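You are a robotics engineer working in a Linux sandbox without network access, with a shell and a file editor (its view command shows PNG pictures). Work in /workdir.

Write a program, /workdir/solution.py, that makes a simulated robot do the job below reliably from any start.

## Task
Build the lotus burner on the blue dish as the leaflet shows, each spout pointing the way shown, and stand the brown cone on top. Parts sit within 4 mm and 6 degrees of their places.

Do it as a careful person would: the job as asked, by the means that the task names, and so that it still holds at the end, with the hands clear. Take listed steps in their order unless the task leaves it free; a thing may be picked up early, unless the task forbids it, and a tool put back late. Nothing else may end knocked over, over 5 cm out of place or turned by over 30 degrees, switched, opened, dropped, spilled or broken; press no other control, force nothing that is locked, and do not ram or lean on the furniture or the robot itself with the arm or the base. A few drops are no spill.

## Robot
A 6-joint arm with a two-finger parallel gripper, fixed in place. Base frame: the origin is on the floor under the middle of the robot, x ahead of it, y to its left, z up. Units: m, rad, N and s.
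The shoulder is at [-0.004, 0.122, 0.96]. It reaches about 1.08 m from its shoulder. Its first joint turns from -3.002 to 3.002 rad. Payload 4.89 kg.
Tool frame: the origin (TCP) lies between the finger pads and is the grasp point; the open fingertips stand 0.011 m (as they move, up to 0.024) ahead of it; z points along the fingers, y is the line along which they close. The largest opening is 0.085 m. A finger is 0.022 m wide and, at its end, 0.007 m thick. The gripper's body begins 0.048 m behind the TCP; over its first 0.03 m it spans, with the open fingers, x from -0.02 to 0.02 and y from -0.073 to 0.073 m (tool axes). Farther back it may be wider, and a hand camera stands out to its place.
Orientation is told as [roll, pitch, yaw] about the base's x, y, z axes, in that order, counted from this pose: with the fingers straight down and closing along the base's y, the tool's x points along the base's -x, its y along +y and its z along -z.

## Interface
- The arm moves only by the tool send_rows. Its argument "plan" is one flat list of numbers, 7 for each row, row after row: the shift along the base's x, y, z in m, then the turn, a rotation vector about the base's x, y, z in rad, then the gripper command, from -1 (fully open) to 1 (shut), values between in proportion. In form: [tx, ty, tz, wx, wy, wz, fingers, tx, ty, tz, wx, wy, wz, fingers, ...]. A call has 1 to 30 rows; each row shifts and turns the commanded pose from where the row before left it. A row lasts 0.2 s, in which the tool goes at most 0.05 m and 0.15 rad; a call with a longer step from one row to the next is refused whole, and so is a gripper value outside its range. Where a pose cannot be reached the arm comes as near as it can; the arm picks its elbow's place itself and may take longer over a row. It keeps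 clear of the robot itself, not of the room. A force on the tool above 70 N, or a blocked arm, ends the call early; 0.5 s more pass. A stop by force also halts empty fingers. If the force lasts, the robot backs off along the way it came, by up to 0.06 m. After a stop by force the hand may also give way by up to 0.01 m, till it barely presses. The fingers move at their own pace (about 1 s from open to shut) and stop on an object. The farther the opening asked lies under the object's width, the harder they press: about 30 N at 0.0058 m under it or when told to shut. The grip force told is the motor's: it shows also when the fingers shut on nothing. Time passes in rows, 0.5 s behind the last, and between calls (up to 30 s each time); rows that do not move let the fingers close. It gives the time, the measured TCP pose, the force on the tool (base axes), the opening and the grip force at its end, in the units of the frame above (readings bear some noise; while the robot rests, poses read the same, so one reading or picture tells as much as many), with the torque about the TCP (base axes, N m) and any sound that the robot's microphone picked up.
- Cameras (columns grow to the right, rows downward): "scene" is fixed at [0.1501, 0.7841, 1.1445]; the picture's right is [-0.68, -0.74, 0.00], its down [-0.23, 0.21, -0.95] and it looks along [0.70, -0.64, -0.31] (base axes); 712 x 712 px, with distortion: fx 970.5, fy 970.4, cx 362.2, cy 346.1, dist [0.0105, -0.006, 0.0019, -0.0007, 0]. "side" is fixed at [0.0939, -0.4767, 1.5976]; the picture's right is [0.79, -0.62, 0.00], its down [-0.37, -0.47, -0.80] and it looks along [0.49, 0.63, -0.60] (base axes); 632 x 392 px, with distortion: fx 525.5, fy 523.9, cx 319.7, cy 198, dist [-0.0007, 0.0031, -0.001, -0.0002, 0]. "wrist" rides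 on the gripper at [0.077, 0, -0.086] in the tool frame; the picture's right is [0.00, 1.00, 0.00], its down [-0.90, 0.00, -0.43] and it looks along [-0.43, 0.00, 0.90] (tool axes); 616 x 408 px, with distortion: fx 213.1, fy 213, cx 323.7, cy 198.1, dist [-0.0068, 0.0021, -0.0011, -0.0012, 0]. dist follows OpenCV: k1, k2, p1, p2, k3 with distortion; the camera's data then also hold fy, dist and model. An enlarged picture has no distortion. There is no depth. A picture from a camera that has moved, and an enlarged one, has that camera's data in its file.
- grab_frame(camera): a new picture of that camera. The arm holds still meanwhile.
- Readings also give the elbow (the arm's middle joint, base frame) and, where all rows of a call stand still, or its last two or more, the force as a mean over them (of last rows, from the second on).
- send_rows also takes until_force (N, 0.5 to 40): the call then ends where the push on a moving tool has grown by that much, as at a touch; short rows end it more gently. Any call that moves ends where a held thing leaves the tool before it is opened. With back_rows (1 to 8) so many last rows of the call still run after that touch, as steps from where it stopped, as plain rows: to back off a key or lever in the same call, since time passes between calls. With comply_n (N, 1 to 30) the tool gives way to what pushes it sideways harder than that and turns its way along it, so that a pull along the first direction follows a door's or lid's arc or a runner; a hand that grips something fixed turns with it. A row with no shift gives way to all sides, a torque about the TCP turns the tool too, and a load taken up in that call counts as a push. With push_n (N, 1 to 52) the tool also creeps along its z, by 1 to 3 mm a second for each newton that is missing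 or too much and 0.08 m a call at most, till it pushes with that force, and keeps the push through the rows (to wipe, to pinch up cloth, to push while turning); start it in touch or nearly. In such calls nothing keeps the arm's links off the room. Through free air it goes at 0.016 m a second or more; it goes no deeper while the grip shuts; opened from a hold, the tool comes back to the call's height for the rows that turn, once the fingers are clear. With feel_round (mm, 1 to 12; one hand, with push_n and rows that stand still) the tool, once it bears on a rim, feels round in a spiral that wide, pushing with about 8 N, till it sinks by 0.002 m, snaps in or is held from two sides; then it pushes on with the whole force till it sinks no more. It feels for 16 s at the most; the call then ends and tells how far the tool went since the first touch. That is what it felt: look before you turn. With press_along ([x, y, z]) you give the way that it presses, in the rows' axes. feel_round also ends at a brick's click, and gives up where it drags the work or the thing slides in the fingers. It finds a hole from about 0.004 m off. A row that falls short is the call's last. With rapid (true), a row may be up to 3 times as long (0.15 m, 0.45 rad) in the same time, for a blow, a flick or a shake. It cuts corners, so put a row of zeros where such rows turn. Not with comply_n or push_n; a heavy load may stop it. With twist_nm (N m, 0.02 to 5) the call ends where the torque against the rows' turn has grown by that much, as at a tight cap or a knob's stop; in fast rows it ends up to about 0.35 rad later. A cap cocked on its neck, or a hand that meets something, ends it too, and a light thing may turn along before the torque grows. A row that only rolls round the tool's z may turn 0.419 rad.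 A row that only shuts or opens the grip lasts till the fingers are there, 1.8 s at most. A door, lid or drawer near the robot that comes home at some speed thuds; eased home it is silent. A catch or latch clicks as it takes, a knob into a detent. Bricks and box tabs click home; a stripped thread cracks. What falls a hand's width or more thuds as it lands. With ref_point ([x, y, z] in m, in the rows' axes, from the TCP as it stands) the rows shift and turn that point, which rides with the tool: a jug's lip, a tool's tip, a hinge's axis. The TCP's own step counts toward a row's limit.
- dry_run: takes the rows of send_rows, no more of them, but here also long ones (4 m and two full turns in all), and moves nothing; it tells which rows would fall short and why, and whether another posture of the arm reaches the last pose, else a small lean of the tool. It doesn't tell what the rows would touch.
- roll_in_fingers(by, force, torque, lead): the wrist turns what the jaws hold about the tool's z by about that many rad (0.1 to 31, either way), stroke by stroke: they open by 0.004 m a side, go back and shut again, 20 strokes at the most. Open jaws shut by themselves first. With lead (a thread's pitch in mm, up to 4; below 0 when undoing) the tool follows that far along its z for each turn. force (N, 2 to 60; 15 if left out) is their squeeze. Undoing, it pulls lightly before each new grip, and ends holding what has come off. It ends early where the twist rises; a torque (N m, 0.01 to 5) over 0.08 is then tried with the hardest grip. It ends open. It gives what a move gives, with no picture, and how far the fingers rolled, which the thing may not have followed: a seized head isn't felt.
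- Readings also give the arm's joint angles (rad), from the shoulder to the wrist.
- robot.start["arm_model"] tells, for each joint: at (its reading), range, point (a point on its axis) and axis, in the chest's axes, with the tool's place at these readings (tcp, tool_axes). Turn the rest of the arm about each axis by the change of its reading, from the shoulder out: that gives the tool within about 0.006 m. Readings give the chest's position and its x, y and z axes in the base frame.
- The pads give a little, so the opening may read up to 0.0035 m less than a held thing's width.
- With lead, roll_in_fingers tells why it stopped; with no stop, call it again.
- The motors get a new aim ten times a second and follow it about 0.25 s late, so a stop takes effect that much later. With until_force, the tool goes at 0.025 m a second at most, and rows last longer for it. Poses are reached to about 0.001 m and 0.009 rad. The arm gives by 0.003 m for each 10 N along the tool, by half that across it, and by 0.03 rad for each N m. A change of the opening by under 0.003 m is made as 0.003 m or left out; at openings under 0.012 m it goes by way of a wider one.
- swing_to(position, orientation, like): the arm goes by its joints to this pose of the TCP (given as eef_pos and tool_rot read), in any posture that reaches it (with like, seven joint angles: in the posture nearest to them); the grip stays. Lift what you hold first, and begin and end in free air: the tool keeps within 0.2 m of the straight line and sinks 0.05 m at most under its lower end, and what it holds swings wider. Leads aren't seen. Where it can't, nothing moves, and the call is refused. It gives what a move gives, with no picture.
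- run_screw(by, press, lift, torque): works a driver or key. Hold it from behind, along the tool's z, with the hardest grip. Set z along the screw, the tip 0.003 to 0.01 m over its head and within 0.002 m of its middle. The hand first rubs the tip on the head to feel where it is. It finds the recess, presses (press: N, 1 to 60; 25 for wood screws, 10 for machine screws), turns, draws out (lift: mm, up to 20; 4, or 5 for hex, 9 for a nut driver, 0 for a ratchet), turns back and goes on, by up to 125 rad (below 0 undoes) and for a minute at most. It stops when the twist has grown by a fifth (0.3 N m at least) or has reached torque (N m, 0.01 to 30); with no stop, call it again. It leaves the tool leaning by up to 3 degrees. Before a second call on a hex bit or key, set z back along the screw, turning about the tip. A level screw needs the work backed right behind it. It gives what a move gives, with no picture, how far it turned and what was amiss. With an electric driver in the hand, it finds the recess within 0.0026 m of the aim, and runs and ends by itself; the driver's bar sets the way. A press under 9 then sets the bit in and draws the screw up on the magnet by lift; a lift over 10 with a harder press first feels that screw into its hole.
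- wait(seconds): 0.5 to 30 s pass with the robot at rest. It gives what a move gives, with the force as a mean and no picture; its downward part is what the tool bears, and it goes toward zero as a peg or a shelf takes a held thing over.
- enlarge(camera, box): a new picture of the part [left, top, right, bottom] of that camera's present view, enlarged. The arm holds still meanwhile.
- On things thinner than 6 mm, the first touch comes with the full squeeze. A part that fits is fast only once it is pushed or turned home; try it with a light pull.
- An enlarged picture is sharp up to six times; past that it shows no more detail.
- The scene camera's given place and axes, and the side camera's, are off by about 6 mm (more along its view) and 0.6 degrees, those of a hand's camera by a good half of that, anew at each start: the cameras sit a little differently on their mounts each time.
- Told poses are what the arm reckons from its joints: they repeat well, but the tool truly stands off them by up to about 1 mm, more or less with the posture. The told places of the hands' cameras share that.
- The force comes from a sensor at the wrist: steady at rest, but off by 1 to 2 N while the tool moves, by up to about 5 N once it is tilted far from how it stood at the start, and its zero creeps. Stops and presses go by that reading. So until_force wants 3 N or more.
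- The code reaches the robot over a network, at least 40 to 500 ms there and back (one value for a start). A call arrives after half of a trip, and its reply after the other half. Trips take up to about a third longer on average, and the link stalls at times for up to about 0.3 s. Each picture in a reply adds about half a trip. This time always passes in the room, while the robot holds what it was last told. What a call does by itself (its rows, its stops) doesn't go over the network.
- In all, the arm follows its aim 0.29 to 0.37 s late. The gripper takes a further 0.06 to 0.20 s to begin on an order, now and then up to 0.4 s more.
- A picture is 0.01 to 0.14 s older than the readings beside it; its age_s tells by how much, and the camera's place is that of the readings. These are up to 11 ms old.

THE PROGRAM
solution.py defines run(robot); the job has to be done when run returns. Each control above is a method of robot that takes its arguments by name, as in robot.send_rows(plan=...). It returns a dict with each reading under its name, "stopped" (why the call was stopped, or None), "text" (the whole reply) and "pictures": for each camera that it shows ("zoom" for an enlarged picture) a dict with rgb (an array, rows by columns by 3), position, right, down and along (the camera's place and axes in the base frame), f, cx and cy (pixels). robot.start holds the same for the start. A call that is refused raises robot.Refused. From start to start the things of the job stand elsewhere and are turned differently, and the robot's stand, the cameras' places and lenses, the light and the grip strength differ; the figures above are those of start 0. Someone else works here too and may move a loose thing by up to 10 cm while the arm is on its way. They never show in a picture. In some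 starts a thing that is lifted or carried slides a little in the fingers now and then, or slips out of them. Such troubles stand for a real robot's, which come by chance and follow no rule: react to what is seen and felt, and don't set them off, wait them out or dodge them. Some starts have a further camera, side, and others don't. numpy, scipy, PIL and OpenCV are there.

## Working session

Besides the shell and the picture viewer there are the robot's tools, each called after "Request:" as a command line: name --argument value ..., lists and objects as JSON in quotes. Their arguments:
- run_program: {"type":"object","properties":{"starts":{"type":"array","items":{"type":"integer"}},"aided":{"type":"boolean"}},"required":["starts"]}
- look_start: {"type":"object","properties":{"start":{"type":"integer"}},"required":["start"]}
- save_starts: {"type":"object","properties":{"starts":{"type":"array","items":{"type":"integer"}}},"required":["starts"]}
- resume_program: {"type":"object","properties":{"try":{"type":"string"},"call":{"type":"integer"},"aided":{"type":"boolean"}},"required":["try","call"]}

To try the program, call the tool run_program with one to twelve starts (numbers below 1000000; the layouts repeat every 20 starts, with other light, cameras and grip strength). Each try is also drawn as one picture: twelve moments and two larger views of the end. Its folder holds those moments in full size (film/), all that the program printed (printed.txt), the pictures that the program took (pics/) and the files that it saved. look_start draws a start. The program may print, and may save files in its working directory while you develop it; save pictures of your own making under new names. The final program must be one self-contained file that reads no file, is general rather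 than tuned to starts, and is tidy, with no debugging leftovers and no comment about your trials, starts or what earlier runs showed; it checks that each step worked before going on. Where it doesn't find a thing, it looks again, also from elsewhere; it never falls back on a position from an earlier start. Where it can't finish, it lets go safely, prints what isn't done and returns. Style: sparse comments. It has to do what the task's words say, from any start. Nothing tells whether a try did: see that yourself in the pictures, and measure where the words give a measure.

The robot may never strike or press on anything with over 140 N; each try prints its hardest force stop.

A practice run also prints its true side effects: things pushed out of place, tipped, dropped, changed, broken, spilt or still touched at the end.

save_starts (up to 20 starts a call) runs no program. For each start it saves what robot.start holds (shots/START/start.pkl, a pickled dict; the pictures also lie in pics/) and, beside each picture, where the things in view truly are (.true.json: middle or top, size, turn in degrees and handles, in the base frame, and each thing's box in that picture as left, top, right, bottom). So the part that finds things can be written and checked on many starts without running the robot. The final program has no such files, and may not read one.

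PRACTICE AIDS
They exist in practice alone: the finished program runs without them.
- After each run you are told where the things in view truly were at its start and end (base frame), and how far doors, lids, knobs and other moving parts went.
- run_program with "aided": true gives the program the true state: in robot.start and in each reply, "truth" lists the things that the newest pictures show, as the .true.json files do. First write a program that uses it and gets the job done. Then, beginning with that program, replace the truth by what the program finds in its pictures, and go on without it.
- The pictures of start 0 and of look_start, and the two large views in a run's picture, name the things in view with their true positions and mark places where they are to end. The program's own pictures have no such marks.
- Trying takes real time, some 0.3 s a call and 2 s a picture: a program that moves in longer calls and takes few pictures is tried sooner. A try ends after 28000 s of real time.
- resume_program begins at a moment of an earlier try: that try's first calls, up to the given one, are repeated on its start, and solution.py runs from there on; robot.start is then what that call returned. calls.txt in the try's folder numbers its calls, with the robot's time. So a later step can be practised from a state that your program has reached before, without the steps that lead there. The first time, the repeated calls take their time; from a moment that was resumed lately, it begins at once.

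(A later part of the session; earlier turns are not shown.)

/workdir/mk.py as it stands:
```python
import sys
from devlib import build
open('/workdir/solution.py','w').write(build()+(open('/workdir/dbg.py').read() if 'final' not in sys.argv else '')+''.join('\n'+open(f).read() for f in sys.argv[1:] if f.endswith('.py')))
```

Request:
run_program --starts '[150,163,151]' --aided true

```text
start 150: the program ran to its end; ended at 434 s after 219 calls; force stops 0; side effects: none; picture: runs/023_start150/film.png
truly, at the start (base frame, m): short brass stem middle [0.604, 0.214, 0.763], turned 78.0 degrees; green leaf bowl middle [0.826, 0.068, 0.755], turned 11.0 degrees; medium brass stem middle [0.718, 0.479, 0.781], turned 95.0 degrees; yellow leaf bowl middle [0.697, 0.115, 0.755], turned -61.0 degrees; long brass stem middle [0.762, 0.483, 0.799], turned 95.0 degrees; pink leaf bowl middle [0.833, 0.153, 0.755], turned -120.0 degrees; brown smoke-fall cone middle [0.658, 0.272, 0.761], turned -168.0 degrees; blue pond dish middle [0.768, 0.318, 0.754], turned -85.0 degrees
truly, at the end (base frame, m): short brass stem middle [0.604, 0.214, 0.763], turned 78.0 degrees; green leaf bowl middle [0.826, 0.068, 0.755], turned 11.0 degrees; medium brass stem middle [0.718, 0.479, 0.781], turned 95.0 degrees; yellow leaf bowl middle [0.697, 0.115, 0.755], turned -61.0 degrees; long brass stem middle [0.762, 0.483, 0.799], turned 95.0 degrees; pink leaf bowl middle [0.833, 0.153, 0.755], turned -120.0 degrees; brown smoke-fall cone middle [0.612, 0.295, 0.761], turned 38.0 degrees; blue pond dish middle [0.768, 0.318, 0.754], turned -85.0 degrees
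truly, parts that move: sampler box lid flap turns from 90 (shut) to 0 (open) degrees: 0 at the start, 0 to 0 on the way, 0 at the end; sampler box left lid wing turns from 90 (shut) to 0 (open) degrees: 0 at the start, 0 to 0 on the way, 0 at the end; sampler box lid turns from 90 (shut) to 0 (open) degrees: 0 at the start, 0 to 0 on the way, 0 at the end; sampler box right lid wing turns from 90 (shut) to 0 (open) degrees: 0 at the start, 0 to 0 on the way, 0 at the end; sampler box left back ear turns from 90 (shut) to 0 (open) degrees: 0 at the start, 0 to 0 on the way, 0 at the end; sampler box back wall turns from 90 (shut) to 0 (open) degrees: -0 at the start, -0 to -0 on the way, -0 at the end; sampler box right back ear turns from 90 (shut) to 0 (open) degrees: 0 at the start, 0 to 0 on the way, 0 at the end; sampler box left side turns from 90 (shut) to 0 (open) degrees: 0 at the start, 0 to 0 on the way, 0 at the end
#38 == dropped 0
#69 found brown cone 98 true 100 q 0.91 [0.5 0.6 0.1
#80 the brown cone lay cornered and has to be found anew
#114 found brown cone 99 true 99 q 0.96 [ 0.6 -0.3  0.9
#129 lifted brown cone tilt 99 true 99 vs truth [ 0.4 -0.5  0.7]  waist 16
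#134 before letting go brown cone tilt 100 true 99 vs truth [0.4 0.2 0.8] 
#137 parked brown cone 100 true 99
#168 found brown cone 98 true 99 q 0.95 [-0.2  0.   1.3
#180 lifted brown cone tilt 98 true 99 vs truth [-0.3  0.1  1.8]  waist 14
#186 before letting go brown cone tilt 26 true 23 vs truth [-0.1 -0.1  1.2] 
#191 parked brown cone 0 true 0
#196 the brown cone is not where it was
#216 found brown cone 0 true 0 q 0.91 [-0.2 -0.1  0.4
#219 Not done: short stem, medium stem, long stem, green bowl, yellow bowl, pink bowl, brown cone
#219 TRUE sho 183.7, med 205.4, lon 150.4, gre 260.5/-156, yel 217.4/148, pin 214.1/-29, bro 233.4
#219 cpu 55 calls 220

start 163: the program ran to its end; ended at 292 s after 165 calls; force stops 0; side effects: none; picture: runs/023_start163/film.png
truly, at the start (base frame, m): short brass stem middle [0.711, 0.283, 0.763], turned 96.0 degrees; green leaf bowl middle [0.569, 0.011, 0.755], turned -38.0 degrees; medium brass stem middle [0.658, 0.336, 0.781], turned 93.0 degrees; yellow leaf bowl middle [0.653, -0.077, 0.755], turned -175.0 degrees; long brass stem middle [0.703, 0.338, 0.799], turned 93.0 degrees; pink leaf bowl middle [0.758, -0.087, 0.755], turned 180.0 degrees; brown smoke-fall cone middle [0.555, 0.242, 0.761], turned 61.0 degrees; blue pond dish middle [0.701, 0.173, 0.754], turned -87.0 degrees
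truly, at the end (base frame, m): short brass stem middle [0.711, 0.283, 0.763], turned 96.0 degrees; green leaf bowl middle [0.569, 0.011, 0.755], turned -38.0 degrees; medium brass stem middle [0.658, 0.336, 0.781], turned 93.0 degrees; yellow leaf bowl middle [0.653, -0.077, 0.755], turned -175.0 degrees; long brass stem middle [0.703, 0.338, 0.799], turned 93.0 degrees; pink leaf bowl middle [0.758, -0.087, 0.755], turned 180.0 degrees; brown smoke-fall cone middle [0.552, 0.226, 0.761], turned -154.0 degrees; blue pond dish middle [0.701, 0.173, 0.754], turned -87.0 degrees
truly, parts that move: sampler box lid flap turns from 90 (shut) to 0 (open) degrees: 0 at the start, 0 to 0 on the way, 0 at the end; sampler box lid turns from 90 (shut) to 0 (open) degrees: 0 at the start, 0 to 0 on the way, 0 at the end; sampler box left lid wing turns from 90 (shut) to 0 (open) degrees: 0 at the start, 0 to 0 on the way, 0 at the end; sampler box right lid wing turns from 90 (shut) to 0 (open) degrees: 0 at the start, 0 to 0 on the way, 0 at the end; sampler box back wall turns from 90 (shut) to 0 (open) degrees: -0 at the start, -0 to -0 on the way, -0 at the end; sampler box left back ear turns from 90 (shut) to 0 (open) degrees: 0 at the start, 0 to 0 on the way, 0 at the end; sampler box right back ear turns from 90 (shut) to 0 (open) degrees: 0 at the start, 0 to 0 on the way, 0 at the end; sampler box left side turns from 90 (shut) to 0 (open) degrees: 0 at the start, 0 to 0 on the way, 0 at the end
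#35 the brown cone has shifted in the fingers
#38 hold brown cone True [ 0.23  0.07 11.28] [0.06 0.13 0.  ]
#46 parked brown cone 0 true 0
#64 == dropped 1
#95 found brown cone 96 true 100 q 0.84 [0.8 0.3 1. 
#104 the brown cone lay cornered and has to be found anew
#138 found brown cone 97 true 99 q 0.94 [1.  0.1 1.7
#151 lifted brown cone tilt 97 true 99 vs truth [0.5 0.3 1.5]  waist 15
#157 before letting go brown cone tilt 26 true 29 vs truth [-0.2 -1.3  4.5] 
#162 parked brown cone 0 true 0
#165 Not done: short stem, medium stem, long stem, green bowl, yellow bowl, pink bowl, brown cone
#165 TRUE sho 116.6, med 205.3, lon 149.8, gre 201.3/157, yel 248.5/36, pin 296.2/-87, bro 226.9
#165 cpu 41 calls 166

start 151: the program ran to its end; ended at 427 s after 240 calls; force stops 0; side effects: none; picture: runs/023_start151/film.png
truly, at the start (base frame, m): short brass stem middle [0.582, 0.134, 0.763], turned -53.0 degrees; green leaf bowl middle [0.648, 0.037, 0.755], turned 62.0 degrees; medium brass stem middle [0.69, 0.352, 0.781], turned 90.0 degrees; yellow leaf bowl middle [0.712, -0.075, 0.755], turned -84.0 degrees; long brass stem middle [0.735, 0.352, 0.799], turned 90.0 degrees; pink leaf bowl middle [0.609, 0.313, 0.755], turned -172.0 degrees; brown smoke-fall cone middle [0.561, 0.186, 0.761], turned -150.0 degrees; sampler box lid flap middle [0.703, -0.186, 0.741], turned to 0.0 degrees (shut 90.0, open 0.0); blue pond dish middle [0.726, 0.187, 0.754], turned -90.0 degrees; sampler box left lid wing middle [0.602, -0.285, 0.741], turned to 0.0 degrees (shut 90.0, open 0.0); sampler box lid middle [0.703, -0.288, 0.741], turned to 0.0 degrees (shut 90.0, open 0.0)
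truly, at the end (base frame, m): short brass stem middle [0.582, 0.134, 0.763], turned -53.0 degrees; green leaf bowl middle [0.648, 0.037, 0.755], turned 62.0 degrees; medium brass stem middle [0.69, 0.352, 0.781], turned 90.0 degrees; yellow leaf bowl middle [0.712, -0.075, 0.755], turned -84.0 degrees; long brass stem middle [0.735, 0.352, 0.799], turned 90.0 degrees; pink leaf bowl middle [0.609, 0.313, 0.755], turned -172.0 degrees; brown smoke-fall cone middle [0.741, 0.063, 0.761], turned -53.0 degrees; blue pond dish middle [0.726, 0.187, 0.754], turned -90.0 degrees; sampler box lid flap middle [0.703, -0.186, 0.741], turned to 0.0 degrees (shut 90.0, open 0.0); burner leaflet middle [0.937, 0.181, 0.873], turned -90.0 degrees; sampler box left lid wing middle [0.602, -0.285, 0.741], turned to 0.0 degrees (shut 90.0, open 0.0); sampler box lid middle [0.703, -0.288, 0.741], turned to 0.0 degrees (shut 90.0, open 0.0)
truly, parts that move: sampler box lid flap turns from 90 (shut) to 0 (open) degrees: 0 at the start, 0 to 0 on the way, 0 at the end; sampler box left lid wing turns from 90 (shut) to 0 (open) degrees: 0 at the start, 0 to 0 on the way, 0 at the end; sampler box lid turns from 90 (shut) to 0 (open) degrees: 0 at the start, 0 to 0 on the way, 0 at the end; sampler box right lid wing turns from 90 (shut) to 0 (open) degrees: 0 at the start, 0 to 0 on the way, 0 at the end; sampler box back wall turns from 90 (shut) to 0 (open) degrees: -0 at the start, -0 to -0 on the way, -0 at the end; sampler box left back ear turns from 90 (shut) to 0 (open) degrees: 0 at the start, 0 to 0 on the way, 0 at the end; sampler box right back ear turns from 90 (shut) to 0 (open) degrees: 0 at the start, 0 to 0 on the way, 0 at the end; sampler box left side turns from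 90 (shut) to 0 (open) degrees: 0 at the start, 0 to 0 on the way, 0 at the end
#42 == dropped 0
#71 found brown cone 100 true 100 q 0.81 [ 0.7  0.5 -0.8
#80 the brown cone lay cornered and has to be found anew
#112 found brown cone 97 true 99 q 0.94 [ 1.6 -0.3  0.9
#124 lifted brown cone tilt 97 true 99 vs truth [ 1.7 -0.5  1.1]  waist 16
#129 before letting go brown cone tilt 100 true 99 vs truth [ 0.2 -0.7  0.2] 
#132 parked brown cone 100 true 99
#161 found brown cone 101 true 99 q 0.96 [ 0.2 -0.3  0.3
#173 lifted brown cone tilt 101 true 99 vs truth [-0.1 -0.4  0.4]  waist 12
#179 before letting go brown cone tilt 26 true 24 vs truth [0.1 0.6 0.6] 
#184 parked brown cone 0 true 0
#206 == dropped 1
#237 found brown cone 0 true 0 q 0.87 [ 0.7  0.4 -0.3
#240 Not done: short stem, medium stem, long stem, green bowl, yellow bowl, pink bowl, brown cone
#240 TRUE sho 143.0, med 205.7, lon 150.4, gre 165.6/-100, yel 250.5/130, pin 220.4/-76, bro 193.4
#240 cpu 70 calls 241
```

```bash
cd /workdir; sed -n '/#18[6-9]/,/#216/p' runs/023_start150/detail.txt | cut -c1-170
```

```text
#186 !! before letting go brown cone tilt 26 true 23 vs truth [-0.1 -0.1  1.2] 
#191   sight brown cone True 1.0 0.65 [-0.45  2.  ] 0.0 vs truth [0.5 0.1 0.4] 
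#191 !! parked brown cone 0 true 0
#194 grasp brown cone ('yaw', -2, 'lean', 0, 'in part', 0) room 12.0
#196   sight brown cone False 0.34 0.18 [ 8.13 14.61] 0.0 vs truth [ 3.5 73.1  0.4] 
#196 !! the brown cone is not where it was
#208    search brown cone 5 [612.24 295.24 761.65] 3 0.68
#216    search brown cone 4 [611.83 295.36 760.97] 0 0.91
```

```bash
cd /workdir && python3 mk.py && python3 -c "import solution" && awk 'length>120' src/*.py
```

```text
(no output)
```

Request:
run_program --starts '[157,158,159,164,165,166,167,168,169,170,171,172]' --aided true

```text
start 157: the program ran to its end; ended at 479 s after 304 calls; force stops 0; side effects: none; picture: runs/024_start157/film.png
truly, at the start (base frame, m): short brass stem middle [0.567, 0.167, 0.763], turned 171.0 degrees; green leaf bowl middle [0.637, 0.048, 0.755], turned 5.0 degrees; medium brass stem middle [0.691, 0.356, 0.781], turned 88.0 degrees; yellow leaf bowl middle [0.611, -0.053, 0.755], turned 23.0 degrees; long brass stem middle [0.736, 0.355, 0.799], turned 88.0 degrees; pink leaf bowl middle [0.737, -0.03, 0.755], turned -12.0 degrees; brown smoke-fall cone middle [0.752, 0.308, 0.761], turned -28.0 degrees; sampler box lid flap middle [0.68, -0.181, 0.741], turned to 0.0 degrees (shut 90.0, open 0.0); sampler box left lid wing middle [0.575, -0.276, 0.741], turned to 0.0 degrees (shut 90.0, open 0.0); sampler box lid middle [0.676, -0.283, 0.741], turned to 0.0 degrees (shut 90.0, open 0.0); blue pond dish middle [0.72, 0.19, 0.754], turned -92.0 degrees; sampler box right lid wing middle [0.777, -0.284, 0.741], turned to 0.0 degrees (shut 90.0, open 0.0); sampler box left back ear middle [0.561, -0.385, 0.741], turned to 0.0 degrees (shut 90.0, open 0.0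); burner leaflet middle [0.922, 0.116, 0.873], turned -93.0 degrees; sampler box back wall middle [0.672, -0.389, 0.741], turned to -0.0 degrees (shut 90.0, open 0.0)
truly, at the end (base frame, m): short brass stem middle [0.71, 0.187, 0.772], turned 170.0 degrees; green leaf bowl middle [0.705, 0.189, 0.796], turned 160.0 degrees; medium brass stem middle [0.748, 0.159, 0.79], turned 85.0 degrees; yellow leaf bowl middle [0.743, 0.162, 0.832], turned 145.0 degrees; long brass stem middle [0.754, 0.206, 0.808], turned 85.0 degrees; pink leaf bowl middle [0.753, 0.2, 0.868], turned -98.0 degrees; brown smoke-fall cone middle [0.754, 0.206, 0.892], turned -25.0 degrees; blue pond dish middle [0.72, 0.19, 0.754], turned -92.0 degrees; burner leaflet middle [0.922, 0.116, 0.873], turned -93.0 degrees
truly, parts that move: sampler box lid flap turns from 90 (shut) to 0 (open) degrees: 0 at the start, 0 to 0 on the way, 0 at the end; sampler box left lid wing turns from 90 (shut) to 0 (open) degrees: 0 at the start, 0 to 0 on the way, 0 at the end; sampler box lid turns from 90 (shut) to 0 (open) degrees: 0 at the start, 0 to 0 on the way, 0 at the end; sampler box right lid wing turns from 90 (shut) to 0 (open) degrees: 0 at the start, 0 to 0 on the way, 0 at the end; sampler box left back ear turns from 90 (shut) to 0 (open) degrees: 0 at the start, 0 to 0 on the way, 0 at the end; sampler box back wall turns from 90 (shut) to 0 (open) degrees: -0 at the start, -0 to -0 on the way, -0 at the end; sampler box right back ear turns from 90 (shut) to 0 (open) degrees: 0 at the start, 0 to 0 on the way, 0 at the end
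#182 hold yellow bowl True [ 3.27  0.18 -2.95] [-0.11  3.7  -0.22]
#212 hold pink bowl True [-0.58 -0.32  3.77] [ 0.23 -0.73  0.08]
#234 the brown cone is not where it was
#258 found brown cone 0 true 0 q 0.88 [ 0.7 -0.2  0.2
#304 The burner is built.
#304 TRUE sho 0.7, med 0.1, lon 0.6, gre 1.0/-0, yel 0.5/1, pin 0.7/0, bro 0.6
#304 cpu 61 calls 305

start 158: the program ran to its end; ended at 461 s after 280 calls; force stops 0; side effects: none; picture: runs/024_start158/film.png
truly, at the start (base frame, m): short brass stem middle [0.732, 0.295, 0.763], turned 1.0 degrees; green leaf bowl middle [0.708, -0.096, 0.755], turned 167.0 degrees; medium brass stem middle [0.749, 0.349, 0.781], turned 90.0 degrees; yellow leaf bowl middle [0.714, 0.021, 0.755], turned 93.0 degrees; long brass stem middle [0.794, 0.35, 0.799], turned 90.0 degrees; pink leaf bowl middle [0.649, 0.12, 0.755], turned 157.0 degrees; brown smoke-fall cone middle [0.655, 0.231, 0.761], turned 119.0 degrees; sampler box left lid wing middle [0.661, -0.287, 0.741], turned to 0.0 degrees (shut 90.0, open 0.0); sampler box lid flap middle [0.762, -0.188, 0.741], turned to 0.0 degrees (shut 90.0, open 0.0)
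truly, at the end (base frame, m): short brass stem middle [0.774, 0.181, 0.772], turned 0.0 degrees; green leaf bowl middle [0.769, 0.182, 0.796], turned 163.0 degrees; medium brass stem middle [0.814, 0.155, 0.79], turned 95.0 degrees; yellow leaf bowl middle [0.809, 0.158, 0.832], turned 147.0 degrees; long brass stem middle [0.818, 0.202, 0.808], turned 97.0 degrees; pink leaf bowl middle [0.818, 0.197, 0.868], turned -94.0 degrees; brown smoke-fall cone middle [0.818, 0.203, 0.892], turned 119.0 degrees; blue pond dish middle [0.785, 0.185, 0.754], turned -90.0 degrees; burner leaflet middle [0.995, 0.186, 0.873], turned -90.0 degrees
truly, parts that move: sampler box left lid wing turns from 90 (shut) to 0 (open) degrees: 0 at the start, 0 to 0 on the way, 0 at the end; sampler box lid flap turns from 90 (shut) to 0 (open) degrees: 0 at the start, 0 to 0 on the way, 0 at the end; sampler box lid turns from 90 (shut) to 0 (open) degrees: 0 at the start, 0 to 0 on the way, 0 at the end; sampler box right lid wing turns from 90 (shut) to 0 (open) degrees: 0 at the start, 0 to 0 on the way, 0 at the end; sampler box back wall turns from 90 (shut) to 0 (open) degrees: -0 at the start, -0 to -0 on the way, -0 at the end; sampler box left back ear turns from 90 (shut) to 0 (open) degrees: 0 at the start, 0 to 0 on the way, 0 at the end; sampler box right back ear turns from 90 (shut) to 0 (open) degrees: 0 at the start, 0 to 0 on the way, 0 at the end
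#131 hold green bowl True [-0.24 -0.4   9.18] [ 0.31 -0.99  0.45]
#205 hold pink bowl True [-0.11 -0.13  0.4 ] [0.05 0.06 3.35]
#211 hold pink bowl True [-0.31  0.09  0.13] [-0.1  -2.14 -2.17]
#218 the pink bowl does not sit right
#280 The burner is built.
#280 TRUE sho 1.0, med 0.0, lon 1.0, gre 0.9/1, yel 0.3/1, pin 1.0/2, bro 1.4
#280 cpu 57 calls 281

start 159: the program ran to its end; ended at 504 s after 269 calls; force stops 0; side effects: none; picture: runs/024_start159/film.png
truly, at the start (base frame, m): short brass stem middle [0.659, 0.378, 0.763], turned 115.0 degrees; green leaf bowl middle [0.897, -0.028, 0.755], turned -105.0 degrees; medium brass stem middle [0.762, 0.437, 0.781], turned 89.0 degrees; yellow leaf bowl middle [0.615, 0.317, 0.755], turned -105.0 degrees; long brass stem middle [0.807, 0.437, 0.799], turned 89.0 degrees; pink leaf bowl middle [0.702, 0.082, 0.755], turned 45.0 degrees; brown smoke-fall cone middle [0.789, 0.393, 0.761], turned 56.0 degrees; sampler box lid flap middle [0.766, -0.101, 0.741], turned to 0.0 degrees (shut 90.0, open 0.0); sampler box left lid wing middle [0.664, -0.198, 0.741], turned to 0.0 degrees (shut 90.0, open 0.0)
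truly, at the end (base frame, m): short brass stem middle [0.785, 0.268, 0.772], turned 115.0 degrees; green leaf bowl middle [0.78, 0.269, 0.796], turned 162.0 degrees; medium brass stem middle [0.824, 0.241, 0.79], turned 97.0 degrees; yellow leaf bowl middle [0.819, 0.244, 0.832], turned 146.0 degrees; long brass stem middle [0.829, 0.289, 0.808], turned 89.0 degrees; pink leaf bowl middle [0.828, 0.283, 0.868], turned -96.0 degrees; brown smoke-fall cone middle [0.829, 0.288, 0.892], turned 56.0 degrees; blue pond dish middle [0.795, 0.272, 0.754], turned -91.0 degrees; burner leaflet middle [1.008, 0.263, 0.873], turned -90.0 degrees
truly, parts that move: sampler box lid flap turns from 90 (shut) to 0 (open) degrees: 0 at the start, 0 to 0 on the way, 0 at the end; sampler box left lid wing turns from 90 (shut) to 0 (open) degrees: 0 at the start, 0 to 0 on the way, 0 at the end; sampler box lid turns from 90 (shut) to 0 (open) degrees: 0 at the start, 0 to 0 on the way, 0 at the end; sampler box right lid wing turns from 90 (shut) to 0 (open) degrees: 0 at the start, 0 to 0 on the way, 0 at the end; sampler box back wall turns from 90 (shut) to 0 (open) degrees: -0 at the start, -0 to -0 on the way, -0 at the end; sampler box left back ear turns from 90 (shut) to 0 (open) degrees: 0 at the start, 0 to 0 on the way, 0 at the end; sampler box right back ear turns from 90 (shut) to 0 (open) degrees: 0 at the start, 0 to 0 on the way, 0 at the end
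#181 hold yellow bowl True [-0.51  0.17 -4.3 ] [-0.29 -3.48  0.24]
#269 The burner is built.
#269 TRUE sho 0.2, med 0.7, lon 0.7, gre 1.4/1, yel 1.0/1, pin 0.8/1, bro 0.5
#269 cpu 54 calls 270

start 164: the program ran to its end; ended at 497 s after 299 calls; force stops 0; side effects: none; picture: runs/024_start164/film.png
truly, at the start (base frame, m): short brass stem middle [0.481, 0.236, 0.763], turned -135.0 degrees; green leaf bowl middle [0.632, 0.039, 0.755], turned -89.0 degrees; medium brass stem middle [0.617, 0.392, 0.781], turned 92.0 degrees; yellow leaf bowl middle [0.767, -0.051, 0.755], turned -119.0 degrees; long brass stem middle [0.662, 0.394, 0.799], turned 92.0 degrees; pink leaf bowl middle [0.546, 0.076, 0.755], turned 62.0 degrees; brown smoke-fall cone middle [0.622, 0.427, 0.761], turned 25.0 degrees; sampler box lid flap middle [0.651, -0.145, 0.741], turned to 0.0 degrees (shut 90.0, open 0.0); blue pond dish middle [0.659, 0.229, 0.754], turned -88.0 degrees; sampler box left lid wing middle [0.554, -0.247, 0.741], turned to 0.0 degrees (shut 90.0, open 0.0); burner leaflet middle [0.87, 0.238, 0.873], turned -88.0 degrees; sampler box lid middle [0.655, -0.246, 0.741], turned to 0.0 degrees (shut 90.0, open 0.0); sampler box right lid wing middle [0.756, -0.239, 0.741], turned to 0.0 degrees (shut 90.0, open 0.0)
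truly, at the end (base frame, m): short brass stem middle [0.65, 0.225, 0.772], turned -133.0 degrees; green leaf bowl middle [0.644, 0.226, 0.796], turned 165.0 degrees; medium brass stem middle [0.69, 0.2, 0.79], turned 95.0 degrees; yellow leaf bowl middle [0.686, 0.203, 0.832], turned 149.0 degrees; long brass stem middle [0.693, 0.247, 0.808], turned 90.0 degrees; pink leaf bowl middle [0.693, 0.242, 0.868], turned -94.0 degrees; brown smoke-fall cone middle [0.693, 0.248, 0.892], turned 23.0 degrees; blue pond dish middle [0.659, 0.229, 0.754], turned -88.0 degrees; burner leaflet middle [0.87, 0.238, 0.873], turned -88.0 degrees
truly, parts that move: sampler box lid flap turns from 90 (shut) to 0 (open) degrees: 0 at the start, 0 to 0 on the way, 0 at the end; sampler box left lid wing turns from 90 (shut) to 0 (open) degrees: 0 at the start, 0 to 0 on the way, 0 at the end; sampler box lid turns from 90 (shut) to 0 (open) degrees: 0 at the start, 0 to 0 on the way, 0 at the end; sampler box right lid wing turns from 90 (shut) to 0 (open) degrees: 0 at the start, 0 to 0 on the way, 0 at the end; sampler box back wall turns from 90 (shut) to 0 (open) degrees: -0 at the start, -0 to -0 on the way, -0 at the end; sampler box left back ear turns from 90 (shut) to 0 (open) degrees: 0 at the start, 0 to 0 on the way, 0 at the end; sampler box right back ear turns from 90 (shut) to 0 (open) degrees: 0 at the start, 0 to 0 on the way, 0 at the end
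#130 the green bowl is not where it was
#156 found green bowl 0 true 0 q 0.9 [-0.1 -0.2  1.3
#299 The burner is built.
#299 TRUE sho 0.9, med 1.0, lon 0.6, gre 0.7/1, yel 2.1/1, pin 1.3/0, bro 1.0
#299 cpu 64 calls 300

start 165: the program ran to its end; ended at 462 s after 305 calls; force stops 0; side effects: none; picture: runs/024_start165/film.png
truly, at the start (base frame, m): short brass stem middle [0.847, 0.255, 0.763], turned 7.0 degrees; green leaf bowl middle [0.671, 0.005, 0.755], turned 113.0 degrees; medium brass stem middle [0.789, 0.307, 0.781], turned 88.0 degrees; yellow leaf bowl middle [0.775, 0.002, 0.755], turned -77.0 degrees; long brass stem middle [0.834, 0.305, 0.799], turned 88.0 degrees; pink leaf bowl middle [0.792, -0.138, 0.755], turned 159.0 degrees; brown smoke-fall cone middle [0.697, 0.099, 0.761], turned -57.0 degrees; sampler box lid flap middle [0.782, -0.231, 0.741], turned to 0.0 degrees (shut 90.0, open 0.0); sampler box left lid wing middle [0.678, -0.326, 0.741], turned to 0.0 degrees (shut 90.0, open 0.0); blue pond dish middle [0.818, 0.141, 0.754], turned -92.0 degrees
truly, at the end (base frame, m): short brass stem middle [0.809, 0.137, 0.772], turned 5.0 degrees; green leaf bowl middle [0.804, 0.139, 0.796], turned 160.0 degrees; medium brass stem middle [0.847, 0.11, 0.79], turned 86.0 degrees; yellow leaf bowl middle [0.842, 0.113, 0.832], turned 145.0 degrees; long brass stem middle [0.853, 0.156, 0.808], turned 86.0 degrees; pink leaf bowl middle [0.852, 0.151, 0.868], turned -98.0 degrees; brown smoke-fall cone middle [0.853, 0.156, 0.892], turned -59.0 degrees; blue pond dish middle [0.818, 0.141, 0.754], turned -92.0 degrees; burner leaflet middle [1.029, 0.134, 0.873], turned -92.0 degrees
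truly, parts that move: sampler box lid flap turns from 90 (shut) to 0 (open) degrees: 0 at the start, 0 to 0 on the way, 0 at the end; sampler box left lid wing turns from 90 (shut) to 0 (open) degrees: 0 at the start, 0 to 0 on the way, 0 at the end; sampler box lid turns from 90 (shut) to 0 (open) degrees: 0 at the start, 0 to 0 on the way, 0 at the end; sampler box right lid wing turns from 90 (shut) to 0 (open) degrees: 0 at the start, 0 to 0 on the way, 0 at the end; sampler box back wall turns from 90 (shut) to 0 (open) degrees: -0 at the start, -0 to -0 on the way, -0 at the end; sampler box left back ear turns from 90 (shut) to 0 (open) degrees: 0 at the start, 0 to 0 on the way, 0 at the end; sampler box right back ear turns from 90 (shut) to 0 (open) degrees: 0 at the start, 0 to 0 on the way, 0 at the end
#137 hold green bowl True [-0.56  0.54 10.41] [-0.17 -0.62  0.71]
#159 the yellow bowl is not where it was
#183 found yellow bowl 0 true 0 q 0.92 [-0.2 -0.4 -0.1
#202 hold yellow bowl True [-1.21  0.1   8.19] [0.34 0.01 0.21]
#305 The burner is built.
#305 TRUE sho 1.2, med 1.1, lon 0.9, gre 1.8/-0, yel 1.1/1, pin 0.3/0, bro 0.9
#305 cpu 63 calls 306

start 166: the program ran to its end; ended at 430 s after 271 calls; force stops 0; side effects: none; picture: runs/024_start166/film.png
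truly, at the start (base frame, m): short brass stem middle [0.88, 0.15, 0.763], turned 64.0 degrees; green leaf bowl middle [0.825, -0.252, 0.755], turned 168.0 degrees; medium brass stem middle [0.766, 0.178, 0.781], turned 84.0 degrees; yellow leaf bowl middle [0.72, -0.15, 0.755], turned 163.0 degrees; long brass stem middle [0.811, 0.174, 0.799], turned 84.0 degrees; pink leaf bowl middle [0.608, -0.173, 0.755], turned 108.0 degrees; brown smoke-fall cone middle [0.788, 0.125, 0.761], turned 92.0 degrees
truly, at the end (base frame, m): short brass stem middle [0.774, 0.008, 0.772], turned 78.0 degrees; green leaf bowl middle [0.768, 0.01, 0.796], turned 157.0 degrees; medium brass stem middle [0.81, -0.022, 0.79], turned 84.0 degrees; yellow leaf bowl middle [0.806, -0.018, 0.832], turned 141.0 degrees; long brass stem middle [0.82, 0.025, 0.808], turned 84.0 degrees; pink leaf bowl middle [0.819, 0.019, 0.868], turned -102.0 degrees; brown smoke-fall cone middle [0.82, 0.025, 0.892], turned 91.0 degrees; blue pond dish middle [0.784, 0.011, 0.754], turned -96.0 degrees; burner leaflet middle [0.994, -0.01, 0.873], turned -96.0 degrees
truly, parts that move: sampler box lid flap turns from 90 (shut) to 0 (open) degrees: 0 at the start, 0 to 0 on the way, 0 at the end; sampler box lid turns from 90 (shut) to 0 (open) degrees: 0 at the start, 0 to 0 on the way, 0 at the end; sampler box left lid wing turns from 90 (shut) to 0 (open) degrees: 0 at the start, 0 to 0 on the way, 0 at the end; sampler box right lid wing turns from 90 (shut) to 0 (open) degrees: 0 at the start, 0 to 0 on the way, 0 at the end; sampler box back wall turns from 90 (shut) to 0 (open) degrees: -0 at the start, -0 to -0 on the way, -0 at the end; sampler box right back ear turns from 90 (shut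) to 0 (open) degrees: 0 at the start, 0 to 0 on the way, 0 at the end; sampler box left back ear turns from 90 (shut) to 0 (open) degrees: 0 at the start, 0 to 0 on the way, 0 at the end; sampler box right side turns from 90 (shut) to 0 (open) degrees: 0 at the start, 0 to 0 on the way, 0 at the end
#181 hold yellow bowl True [-1.15  0.07  1.9 ] [-0.46 -2.95 -0.02]
#271 The burner is built.
#271 TRUE sho 0.4, med 0.3, lon 0.8, gre 0.5/1, yel 0.9/1, pin 0.8/0, bro 0.8
#271 cpu 54 calls 272

start 167: the program ran to its end; ended at 400 s after 279 calls; force stops 0; side effects: none; picture: runs/024_start167/film.png
truly, at the start (base frame, m): short brass stem middle [0.609, 0.326, 0.763], turned 40.0 degrees; green leaf bowl middle [0.712, 0.098, 0.755], turned 110.0 degrees; medium brass stem middle [0.745, 0.445, 0.781], turned 95.0 degrees; yellow leaf bowl middle [0.813, 0.092, 0.755], turned -155.0 degrees; long brass stem middle [0.79, 0.449, 0.799], turned 95.0 degrees; pink leaf bowl middle [0.647, 0.222, 0.755], turned -58.0 degrees; brown smoke-fall cone middle [0.612, 0.462, 0.761], turned -15.0 degrees; sampler box lid flap middle [0.805, -0.09, 0.741], turned to 0.0 degrees (shut 90.0, open 0.0); sampler box left lid wing middle [0.713, -0.197, 0.741], turned to 0.0 degrees (shut 90.0, open 0.0); blue pond dish middle [0.795, 0.284, 0.754], turned -85.0 degrees; sampler box lid middle [0.814, -0.191, 0.741], turned to 0.0 degrees (shut 90.0, open 0.0)
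truly, at the end (base frame, m): short brass stem middle [0.786, 0.279, 0.772], turned 45.0 degrees; green leaf bowl middle [0.78, 0.281, 0.796], turned 168.0 degrees; medium brass stem middle [0.827, 0.257, 0.79], turned 96.0 degrees; yellow leaf bowl middle [0.822, 0.259, 0.832], turned 154.0 degrees; long brass stem middle [0.828, 0.304, 0.808], turned 100.0 degrees; pink leaf bowl middle [0.828, 0.298, 0.868], turned -90.0 degrees; brown smoke-fall cone middle [0.828, 0.304, 0.892], turned -13.0 degrees; blue pond dish middle [0.795, 0.284, 0.754], turned -85.0 degrees; burner leaflet middle [1.005, 0.303, 0.873], turned -85.0 degrees
truly, parts that move: sampler box lid flap turns from 90 (shut) to 0 (open) degrees: 0 at the start, 0 to 0 on the way, 0 at the end; sampler box left lid wing turns from 90 (shut) to 0 (open) degrees: 0 at the start, 0 to 0 on the way, 0 at the end; sampler box lid turns from 90 (shut) to 0 (open) degrees: 0 at the start, 0 to 0 on the way, 0 at the end; sampler box right lid wing turns from 90 (shut) to 0 (open) degrees: 0 at the start, 0 to 0 on the way, 0 at the end; sampler box back wall turns from 90 (shut) to 0 (open) degrees: -0 at the start, -0 to -0 on the way, -0 at the end; sampler box left back ear turns from 90 (shut) to 0 (open) degrees: 0 at the start, 0 to 0 on the way, 0 at the end; sampler box right back ear turns from 90 (shut) to 0 (open) degrees: 0 at the start, 0 to 0 on the way, 0 at the end
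#186 hold yellow bowl True [-0.13  0.03 -0.18] [0.19 1.81 3.43]
#279 The burner is built.
#279 TRUE sho 0.6, med 0.6, lon 0.6, gre 0.7/1, yel 0.9/3, pin 0.7/1, bro 0.6
#279 cpu 54 calls 280

start 168: the program ran to its end; ended at 435 s after 286 calls; force stops 0; side effects: none; picture: runs/024_start168/film.png
truly, at the start (base frame, m): short brass stem middle [0.834, 0.343, 0.763], turned 81.0 degrees; green leaf bowl middle [0.647, 0.01, 0.755], turned -80.0 degrees; medium brass stem middle [0.757, 0.332, 0.781], turned 85.0 degrees; yellow leaf bowl middle [0.628, -0.079, 0.755], turned 163.0 degrees; long brass stem middle [0.802, 0.328, 0.799], turned 85.0 degrees; pink leaf bowl middle [0.755, 0.017, 0.755], turned 11.0 degrees; brown smoke-fall cone middle [0.842, 0.279, 0.761], turned -171.0 degrees; sampler box left lid wing middle [0.613, -0.295, 0.741], turned to 0.0 degrees (shut 90.0, open 0.0); sampler box lid flap middle [0.722, -0.205, 0.741], turned to 0.0 degrees (shut 90.0, open 0.0); sampler box lid middle [0.713, -0.306, 0.741], turned to 0.0 degrees (shut 90.0, open 0.0); sampler box left back ear middle [0.593, -0.403, 0.741], turned to 0.0 degrees (shut 90.0, open 0.0); sampler box back wall middle [0.704, -0.412, 0.741], turned to -0.0 degrees (shut 90.0, open 0.0); sampler box right lid wing middle [0.814, -0.312, 0.741], turned to 0.0 degrees (shut 90.0, open 0.0); sampler box left side middle [0.584, -0.514, 0.741], turned to 0.0 degrees (shut 90.0, open 0.0)
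truly, at the end (base frame, m): short brass stem middle [0.768, 0.161, 0.772], turned 82.0 degrees; green leaf bowl middle [0.763, 0.163, 0.796], turned 157.0 degrees; medium brass stem middle [0.805, 0.132, 0.79], turned 86.0 degrees; yellow leaf bowl middle [0.8, 0.135, 0.832], turned 141.0 degrees; long brass stem middle [0.813, 0.178, 0.808], turned 86.0 degrees; pink leaf bowl middle [0.812, 0.173, 0.868], turned -100.0 degrees; brown smoke-fall cone middle [0.813, 0.178, 0.892], turned -170.0 degrees; blue pond dish middle [0.778, 0.164, 0.754], turned -95.0 degrees; burner leaflet middle [0.985, 0.106, 0.873], turned -96.0 degrees
truly, parts that move: sampler box left lid wing turns from 90 (shut) to 0 (open) degrees: 0 at the start, 0 to 0 on the way, 0 at the end; sampler box lid flap turns from 90 (shut) to 0 (open) degrees: 0 at the start, 0 to 0 on the way, 0 at the end; sampler box lid turns from 90 (shut) to 0 (open) degrees: 0 at the start, 0 to 0 on the way, 0 at the end; sampler box left back ear turns from 90 (shut) to 0 (open) degrees: 0 at the start, 0 to 0 on the way, 0 at the end; sampler box back wall turns from 90 (shut) to 0 (open) degrees: -0 at the start, -0 to -0 on the way, -0 at the end; sampler box right lid wing turns from 90 (shut) to 0 (open) degrees: 0 at the start, 0 to 0 on the way, 0 at the end; sampler box left side turns from 90 (shut) to 0 (open) degrees: 0 at the start, 0 to 0 on the way, 0 at the end; sampler box right back ear turns from 90 (shut) to 0 (open) degrees: 0 at the start, 0 to 0 on the way, 0 at the end
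#37 hold short stem False [0. 0. 0.] [0. 0. 0.]
#286 The burner is built.
#286 TRUE sho 0.3, med 0.8, lon 0.4, gre 0.9/0, yel 0.5/-0, pin 0.9/1, bro 0.4
#286 cpu 54 calls 287

start 169: the program ran to its end; ended at 547 s after 297 calls; force stops 0; side effects: none; picture: runs/024_start169/film.png
truly, at the start (base frame, m): short brass stem middle [0.656, 0.39, 0.763], turned -163.0 degrees; green leaf bowl middle [0.67, 0.184, 0.755], turned 99.0 degrees; medium brass stem middle [0.781, 0.42, 0.781], turned 90.0 degrees; yellow leaf bowl middle [0.698, 0.09, 0.755], turned -172.0 degrees; long brass stem middle [0.826, 0.42, 0.799], turned 90.0 degrees; pink leaf bowl middle [0.792, 0.085, 0.755], turned -169.0 degrees; brown smoke-fall cone middle [0.661, 0.428, 0.761], turned 2.0 degrees; sampler box left lid wing middle [0.69, -0.216, 0.741], turned to 0.0 degrees (shut 90.0, open 0.0)
truly, at the end (base frame, m): short brass stem middle [0.806, 0.251, 0.772], turned -162.0 degrees; green leaf bowl middle [0.801, 0.253, 0.796], turned 162.0 degrees; medium brass stem middle [0.845, 0.225, 0.79], turned 91.0 degrees; yellow leaf bowl middle [0.84, 0.228, 0.832], turned 147.0 degrees; long brass stem middle [0.85, 0.272, 0.808], turned 92.0 degrees; pink leaf bowl middle [0.849, 0.267, 0.868], turned -96.0 degrees; brown smoke-fall cone middle [0.849, 0.272, 0.892], turned 2.0 degrees; blue pond dish middle [0.816, 0.255, 0.754], turned -90.0 degrees; burner leaflet middle [1.032, 0.225, 0.873], turned -91.0 degrees
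truly, parts that move: sampler box left lid wing turns from 90 (shut) to 0 (open) degrees: 0 at the start, 0 to 0 on the way, 0 at the end; sampler box lid flap turns from 90 (shut) to 0 (open) degrees: 0 at the start, 0 to 0 on the way, 0 at the end; sampler box lid turns from 90 (shut) to 0 (open) degrees: 0 at the start, 0 to 0 on the way, 0 at the end; sampler box right lid wing turns from 90 (shut) to 0 (open) degrees: 0 at the start, 0 to 0 on the way, 0 at the end; sampler box back wall turns from 90 (shut) to 0 (open) degrees: -0 at the start, -0 to -0 on the way, -0 at the end; sampler box left back ear turns from 90 (shut) to 0 (open) degrees: 0 at the start, 0 to 0 on the way, 0 at the end; sampler box right back ear turns from 90 (shut) to 0 (open) degrees: 0 at the start, 0 to 0 on the way, 0 at the end
#197 the pink bowl is not where it was
#219 found pink bowl 0 true 0 q 0.88 [-1.3  0.3  0.3
#297 The burner is built.
#297 TRUE sho 0.0, med 0.0, lon 0.0, gre 0.7/-0, yel 0.3/1, pin 1.0/0, bro 1.0
#297 cpu 60 calls 298

start 170: the program ran to its end; ended at 415 s after 286 calls; force stops 0; side effects: none; picture: runs/024_start170/film.png
truly, at the start (base frame, m): short brass stem middle [0.604, 0.214, 0.763], turned 78.0 degrees; green leaf bowl middle [0.826, 0.068, 0.755], turned 11.0 degrees; medium brass stem middle [0.718, 0.479, 0.781], turned 95.0 degrees; yellow leaf bowl middle [0.697, 0.115, 0.755], turned -61.0 degrees; long brass stem middle [0.762, 0.483, 0.799], turned 95.0 degrees; pink leaf bowl middle [0.833, 0.153, 0.755], turned -120.0 degrees; brown smoke-fall cone middle [0.658, 0.272, 0.761], turned -168.0 degrees
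truly, at the end (base frame, m): short brass stem middle [0.758, 0.313, 0.772], turned 78.0 degrees; green leaf bowl middle [0.753, 0.314, 0.796], turned 168.0 degrees; medium brass stem middle [0.8, 0.29, 0.79], turned 96.0 degrees; yellow leaf bowl middle [0.795, 0.293, 0.832], turned 152.0 degrees; long brass stem middle [0.8, 0.337, 0.808], turned 96.0 degrees; pink leaf bowl middle [0.8, 0.332, 0.868], turned -91.0 degrees; brown smoke-fall cone middle [0.8, 0.337, 0.892], turned -167.0 degrees; blue pond dish middle [0.768, 0.318, 0.754], turned -85.0 degrees; burner leaflet middle [0.971, 0.276, 0.873], turned -84.0 degrees
truly, parts that move: sampler box lid flap turns from 90 (shut) to 0 (open) degrees: 0 at the start, 0 to 0 on the way, 0 at the end; sampler box left lid wing turns from 90 (shut) to 0 (open) degrees: 0 at the start, 0 to 0 on the way, 0 at the end; sampler box lid turns from 90 (shut) to 0 (open) degrees: 0 at the start, 0 to 0 on the way, 0 at the end; sampler box right lid wing turns from 90 (shut) to 0 (open) degrees: 0 at the start, 0 to 0 on the way, 0 at the end; sampler box left back ear turns from 90 (shut) to 0 (open) degrees: 0 at the start, 0 to 0 on the way, 0 at the end; sampler box back wall turns from 90 (shut) to 0 (open) degrees: -0 at the start, -0 to -0 on the way, -0 at the end; sampler box right back ear turns from 90 (shut) to 0 (open) degrees: 0 at the start, 0 to 0 on the way, 0 at the end
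#286 The burner is built.
#286 TRUE sho 0.4, med 0.8, lon 1.0, gre 0.7/1, yel 0.9/1, pin 0.3/0, bro 1.0
#286 cpu 53 calls 287

start 171: the program ran to its end; ended at 561 s after 312 calls; force stops 0; side effects: none; picture: runs/024_start171/film.png
truly, at the start (base frame, m): short brass stem middle [0.582, 0.134, 0.763], turned -53.0 degrees; green leaf bowl middle [0.648, 0.037, 0.755], turned 62.0 degrees; medium brass stem middle [0.69, 0.352, 0.781], turned 90.0 degrees; yellow leaf bowl middle [0.712, -0.075, 0.755], turned -84.0 degrees; long brass stem middle [0.735, 0.352, 0.799], turned 90.0 degrees; pink leaf bowl middle [0.609, 0.313, 0.755], turned -172.0 degrees; brown smoke-fall cone middle [0.561, 0.186, 0.761], turned -150.0 degrees; blue pond dish middle [0.726, 0.187, 0.754], turned -90.0 degrees; burner leaflet middle [0.937, 0.181, 0.873], turned -90.0 degrees; sampler box lid flap middle [0.703, -0.186, 0.741], turned to 0.0 degrees (shut 90.0, open 0.0)
truly, at the end (base frame, m): short brass stem middle [0.716, 0.183, 0.772], turned -52.0 degrees; green leaf bowl middle [0.711, 0.185, 0.796], turned 162.0 degrees; medium brass stem middle [0.755, 0.157, 0.79], turned 91.0 degrees; yellow leaf bowl middle [0.75, 0.16, 0.832], turned 147.0 degrees; long brass stem middle [0.76, 0.204, 0.808], turned 91.0 degrees; pink leaf bowl middle [0.76, 0.199, 0.868], turned -96.0 degrees; brown smoke-fall cone middle [0.761, 0.204, 0.892], turned -168.0 degrees; blue pond dish middle [0.726, 0.187, 0.754], turned -90.0 degrees; burner leaflet middle [0.937, 0.181, 0.873], turned -90.0 degrees
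truly, parts that move: sampler box lid flap turns from 90 (shut) to 0 (open) degrees: 0 at the start, 0 to 0 on the way, 0 at the end; sampler box lid turns from 90 (shut) to 0 (open) degrees: 0 at the start, 0 to 0 on the way, 0 at the end; sampler box left lid wing turns from 90 (shut) to 0 (open) degrees: 0 at the start, 0 to 0 on the way, 0 at the end; sampler box right lid wing turns from 90 (shut) to 0 (open) degrees: 0 at the start, 0 to 0 on the way, 0 at the end; sampler box back wall turns from 90 (shut) to 0 (open) degrees: -0 at the start, -0 to -0 on the way, -0 at the end; sampler box left back ear turns from 90 (shut) to 0 (open) degrees: 0 at the start, 0 to 0 on the way, 0 at the end; sampler box right back ear turns from 90 (shut) to 0 (open) degrees: 0 at the start, 0 to 0 on the way, 0 at the end
#242 the brown cone is not where it was
#268 found brown cone 0 true 0 q 0.92 [-0.1 -0.3 -0.1
#312 The burner is built.
#312 TRUE sho 0.0, med 0.0, lon 0.0, gre 0.7/-0, yel 0.3/1, pin 1.2/0, bro 1.0
#312 cpu 60 calls 313

start 172: the program ran to its end; ended at 433 s after 274 calls; force stops 0; side effects: none; picture: runs/024_start172/film.png
truly, at the start (base frame, m): short brass stem middle [0.739, 0.33, 0.763], turned 142.0 degrees; green leaf bowl middle [0.584, -0.02, 0.755], turned 41.0 degrees; medium brass stem middle [0.671, 0.375, 0.781], turned 90.0 degrees; yellow leaf bowl middle [0.741, 0.042, 0.755], turned -87.0 degrees; long brass stem middle [0.716, 0.375, 0.799], turned 90.0 degrees; pink leaf bowl middle [0.553, 0.293, 0.755], turned -2.0 degrees; brown smoke-fall cone middle [0.642, 0.331, 0.761], turned 93.0 degrees
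truly, at the end (base frame, m): short brass stem middle [0.695, 0.206, 0.772], turned 141.0 degrees; green leaf bowl middle [0.69, 0.208, 0.796], turned 162.0 degrees; medium brass stem middle [0.734, 0.18, 0.79], turned 89.0 degrees; yellow leaf bowl middle [0.73, 0.183, 0.832], turned 146.0 degrees; long brass stem middle [0.739, 0.227, 0.808], turned 88.0 degrees; pink leaf bowl middle [0.738, 0.222, 0.868], turned -97.0 degrees; brown smoke-fall cone middle [0.739, 0.227, 0.892], turned 92.0 degrees; blue pond dish middle [0.705, 0.21, 0.754], turned -90.0 degrees; burner leaflet middle [0.907, 0.214, 0.873], turned -91.0 degrees
truly, parts that move: sampler box lid flap turns from 90 (shut) to 0 (open) degrees: 0 at the start, 0 to 0 on the way, 0 at the end; sampler box lid turns from 90 (shut) to 0 (open) degrees: 0 at the start, 0 to 0 on the way, 0 at the end; sampler box left lid wing turns from 90 (shut) to 0 (open) degrees: 0 at the start, 0 to 0 on the way, 0 at the end; sampler box right lid wing turns from 90 (shut) to 0 (open) degrees: 0 at the start, 0 to 0 on the way, 0 at the end; sampler box back wall turns from 90 (shut) to 0 (open) degrees: -0 at the start, -0 to -0 on the way, -0 at the end; sampler box left back ear turns from 90 (shut) to 0 (open) degrees: 0 at the start, 0 to 0 on the way, 0 at the end; sampler box right back ear turns from 90 (shut) to 0 (open) degrees: 0 at the start, 0 to 0 on the way, 0 at the end
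#232 hold brown cone True [ 1.63 -0.39 -3.85] [-0.03  0.23  0.  ]
#274 The burner is built.
#274 TRUE sho 0.0, med 0.0, lon 0.0, gre 0.7/-0, yel 1.0/-0, pin 1.0/-1, bro 0.0
#274 cpu 55 calls 275
```

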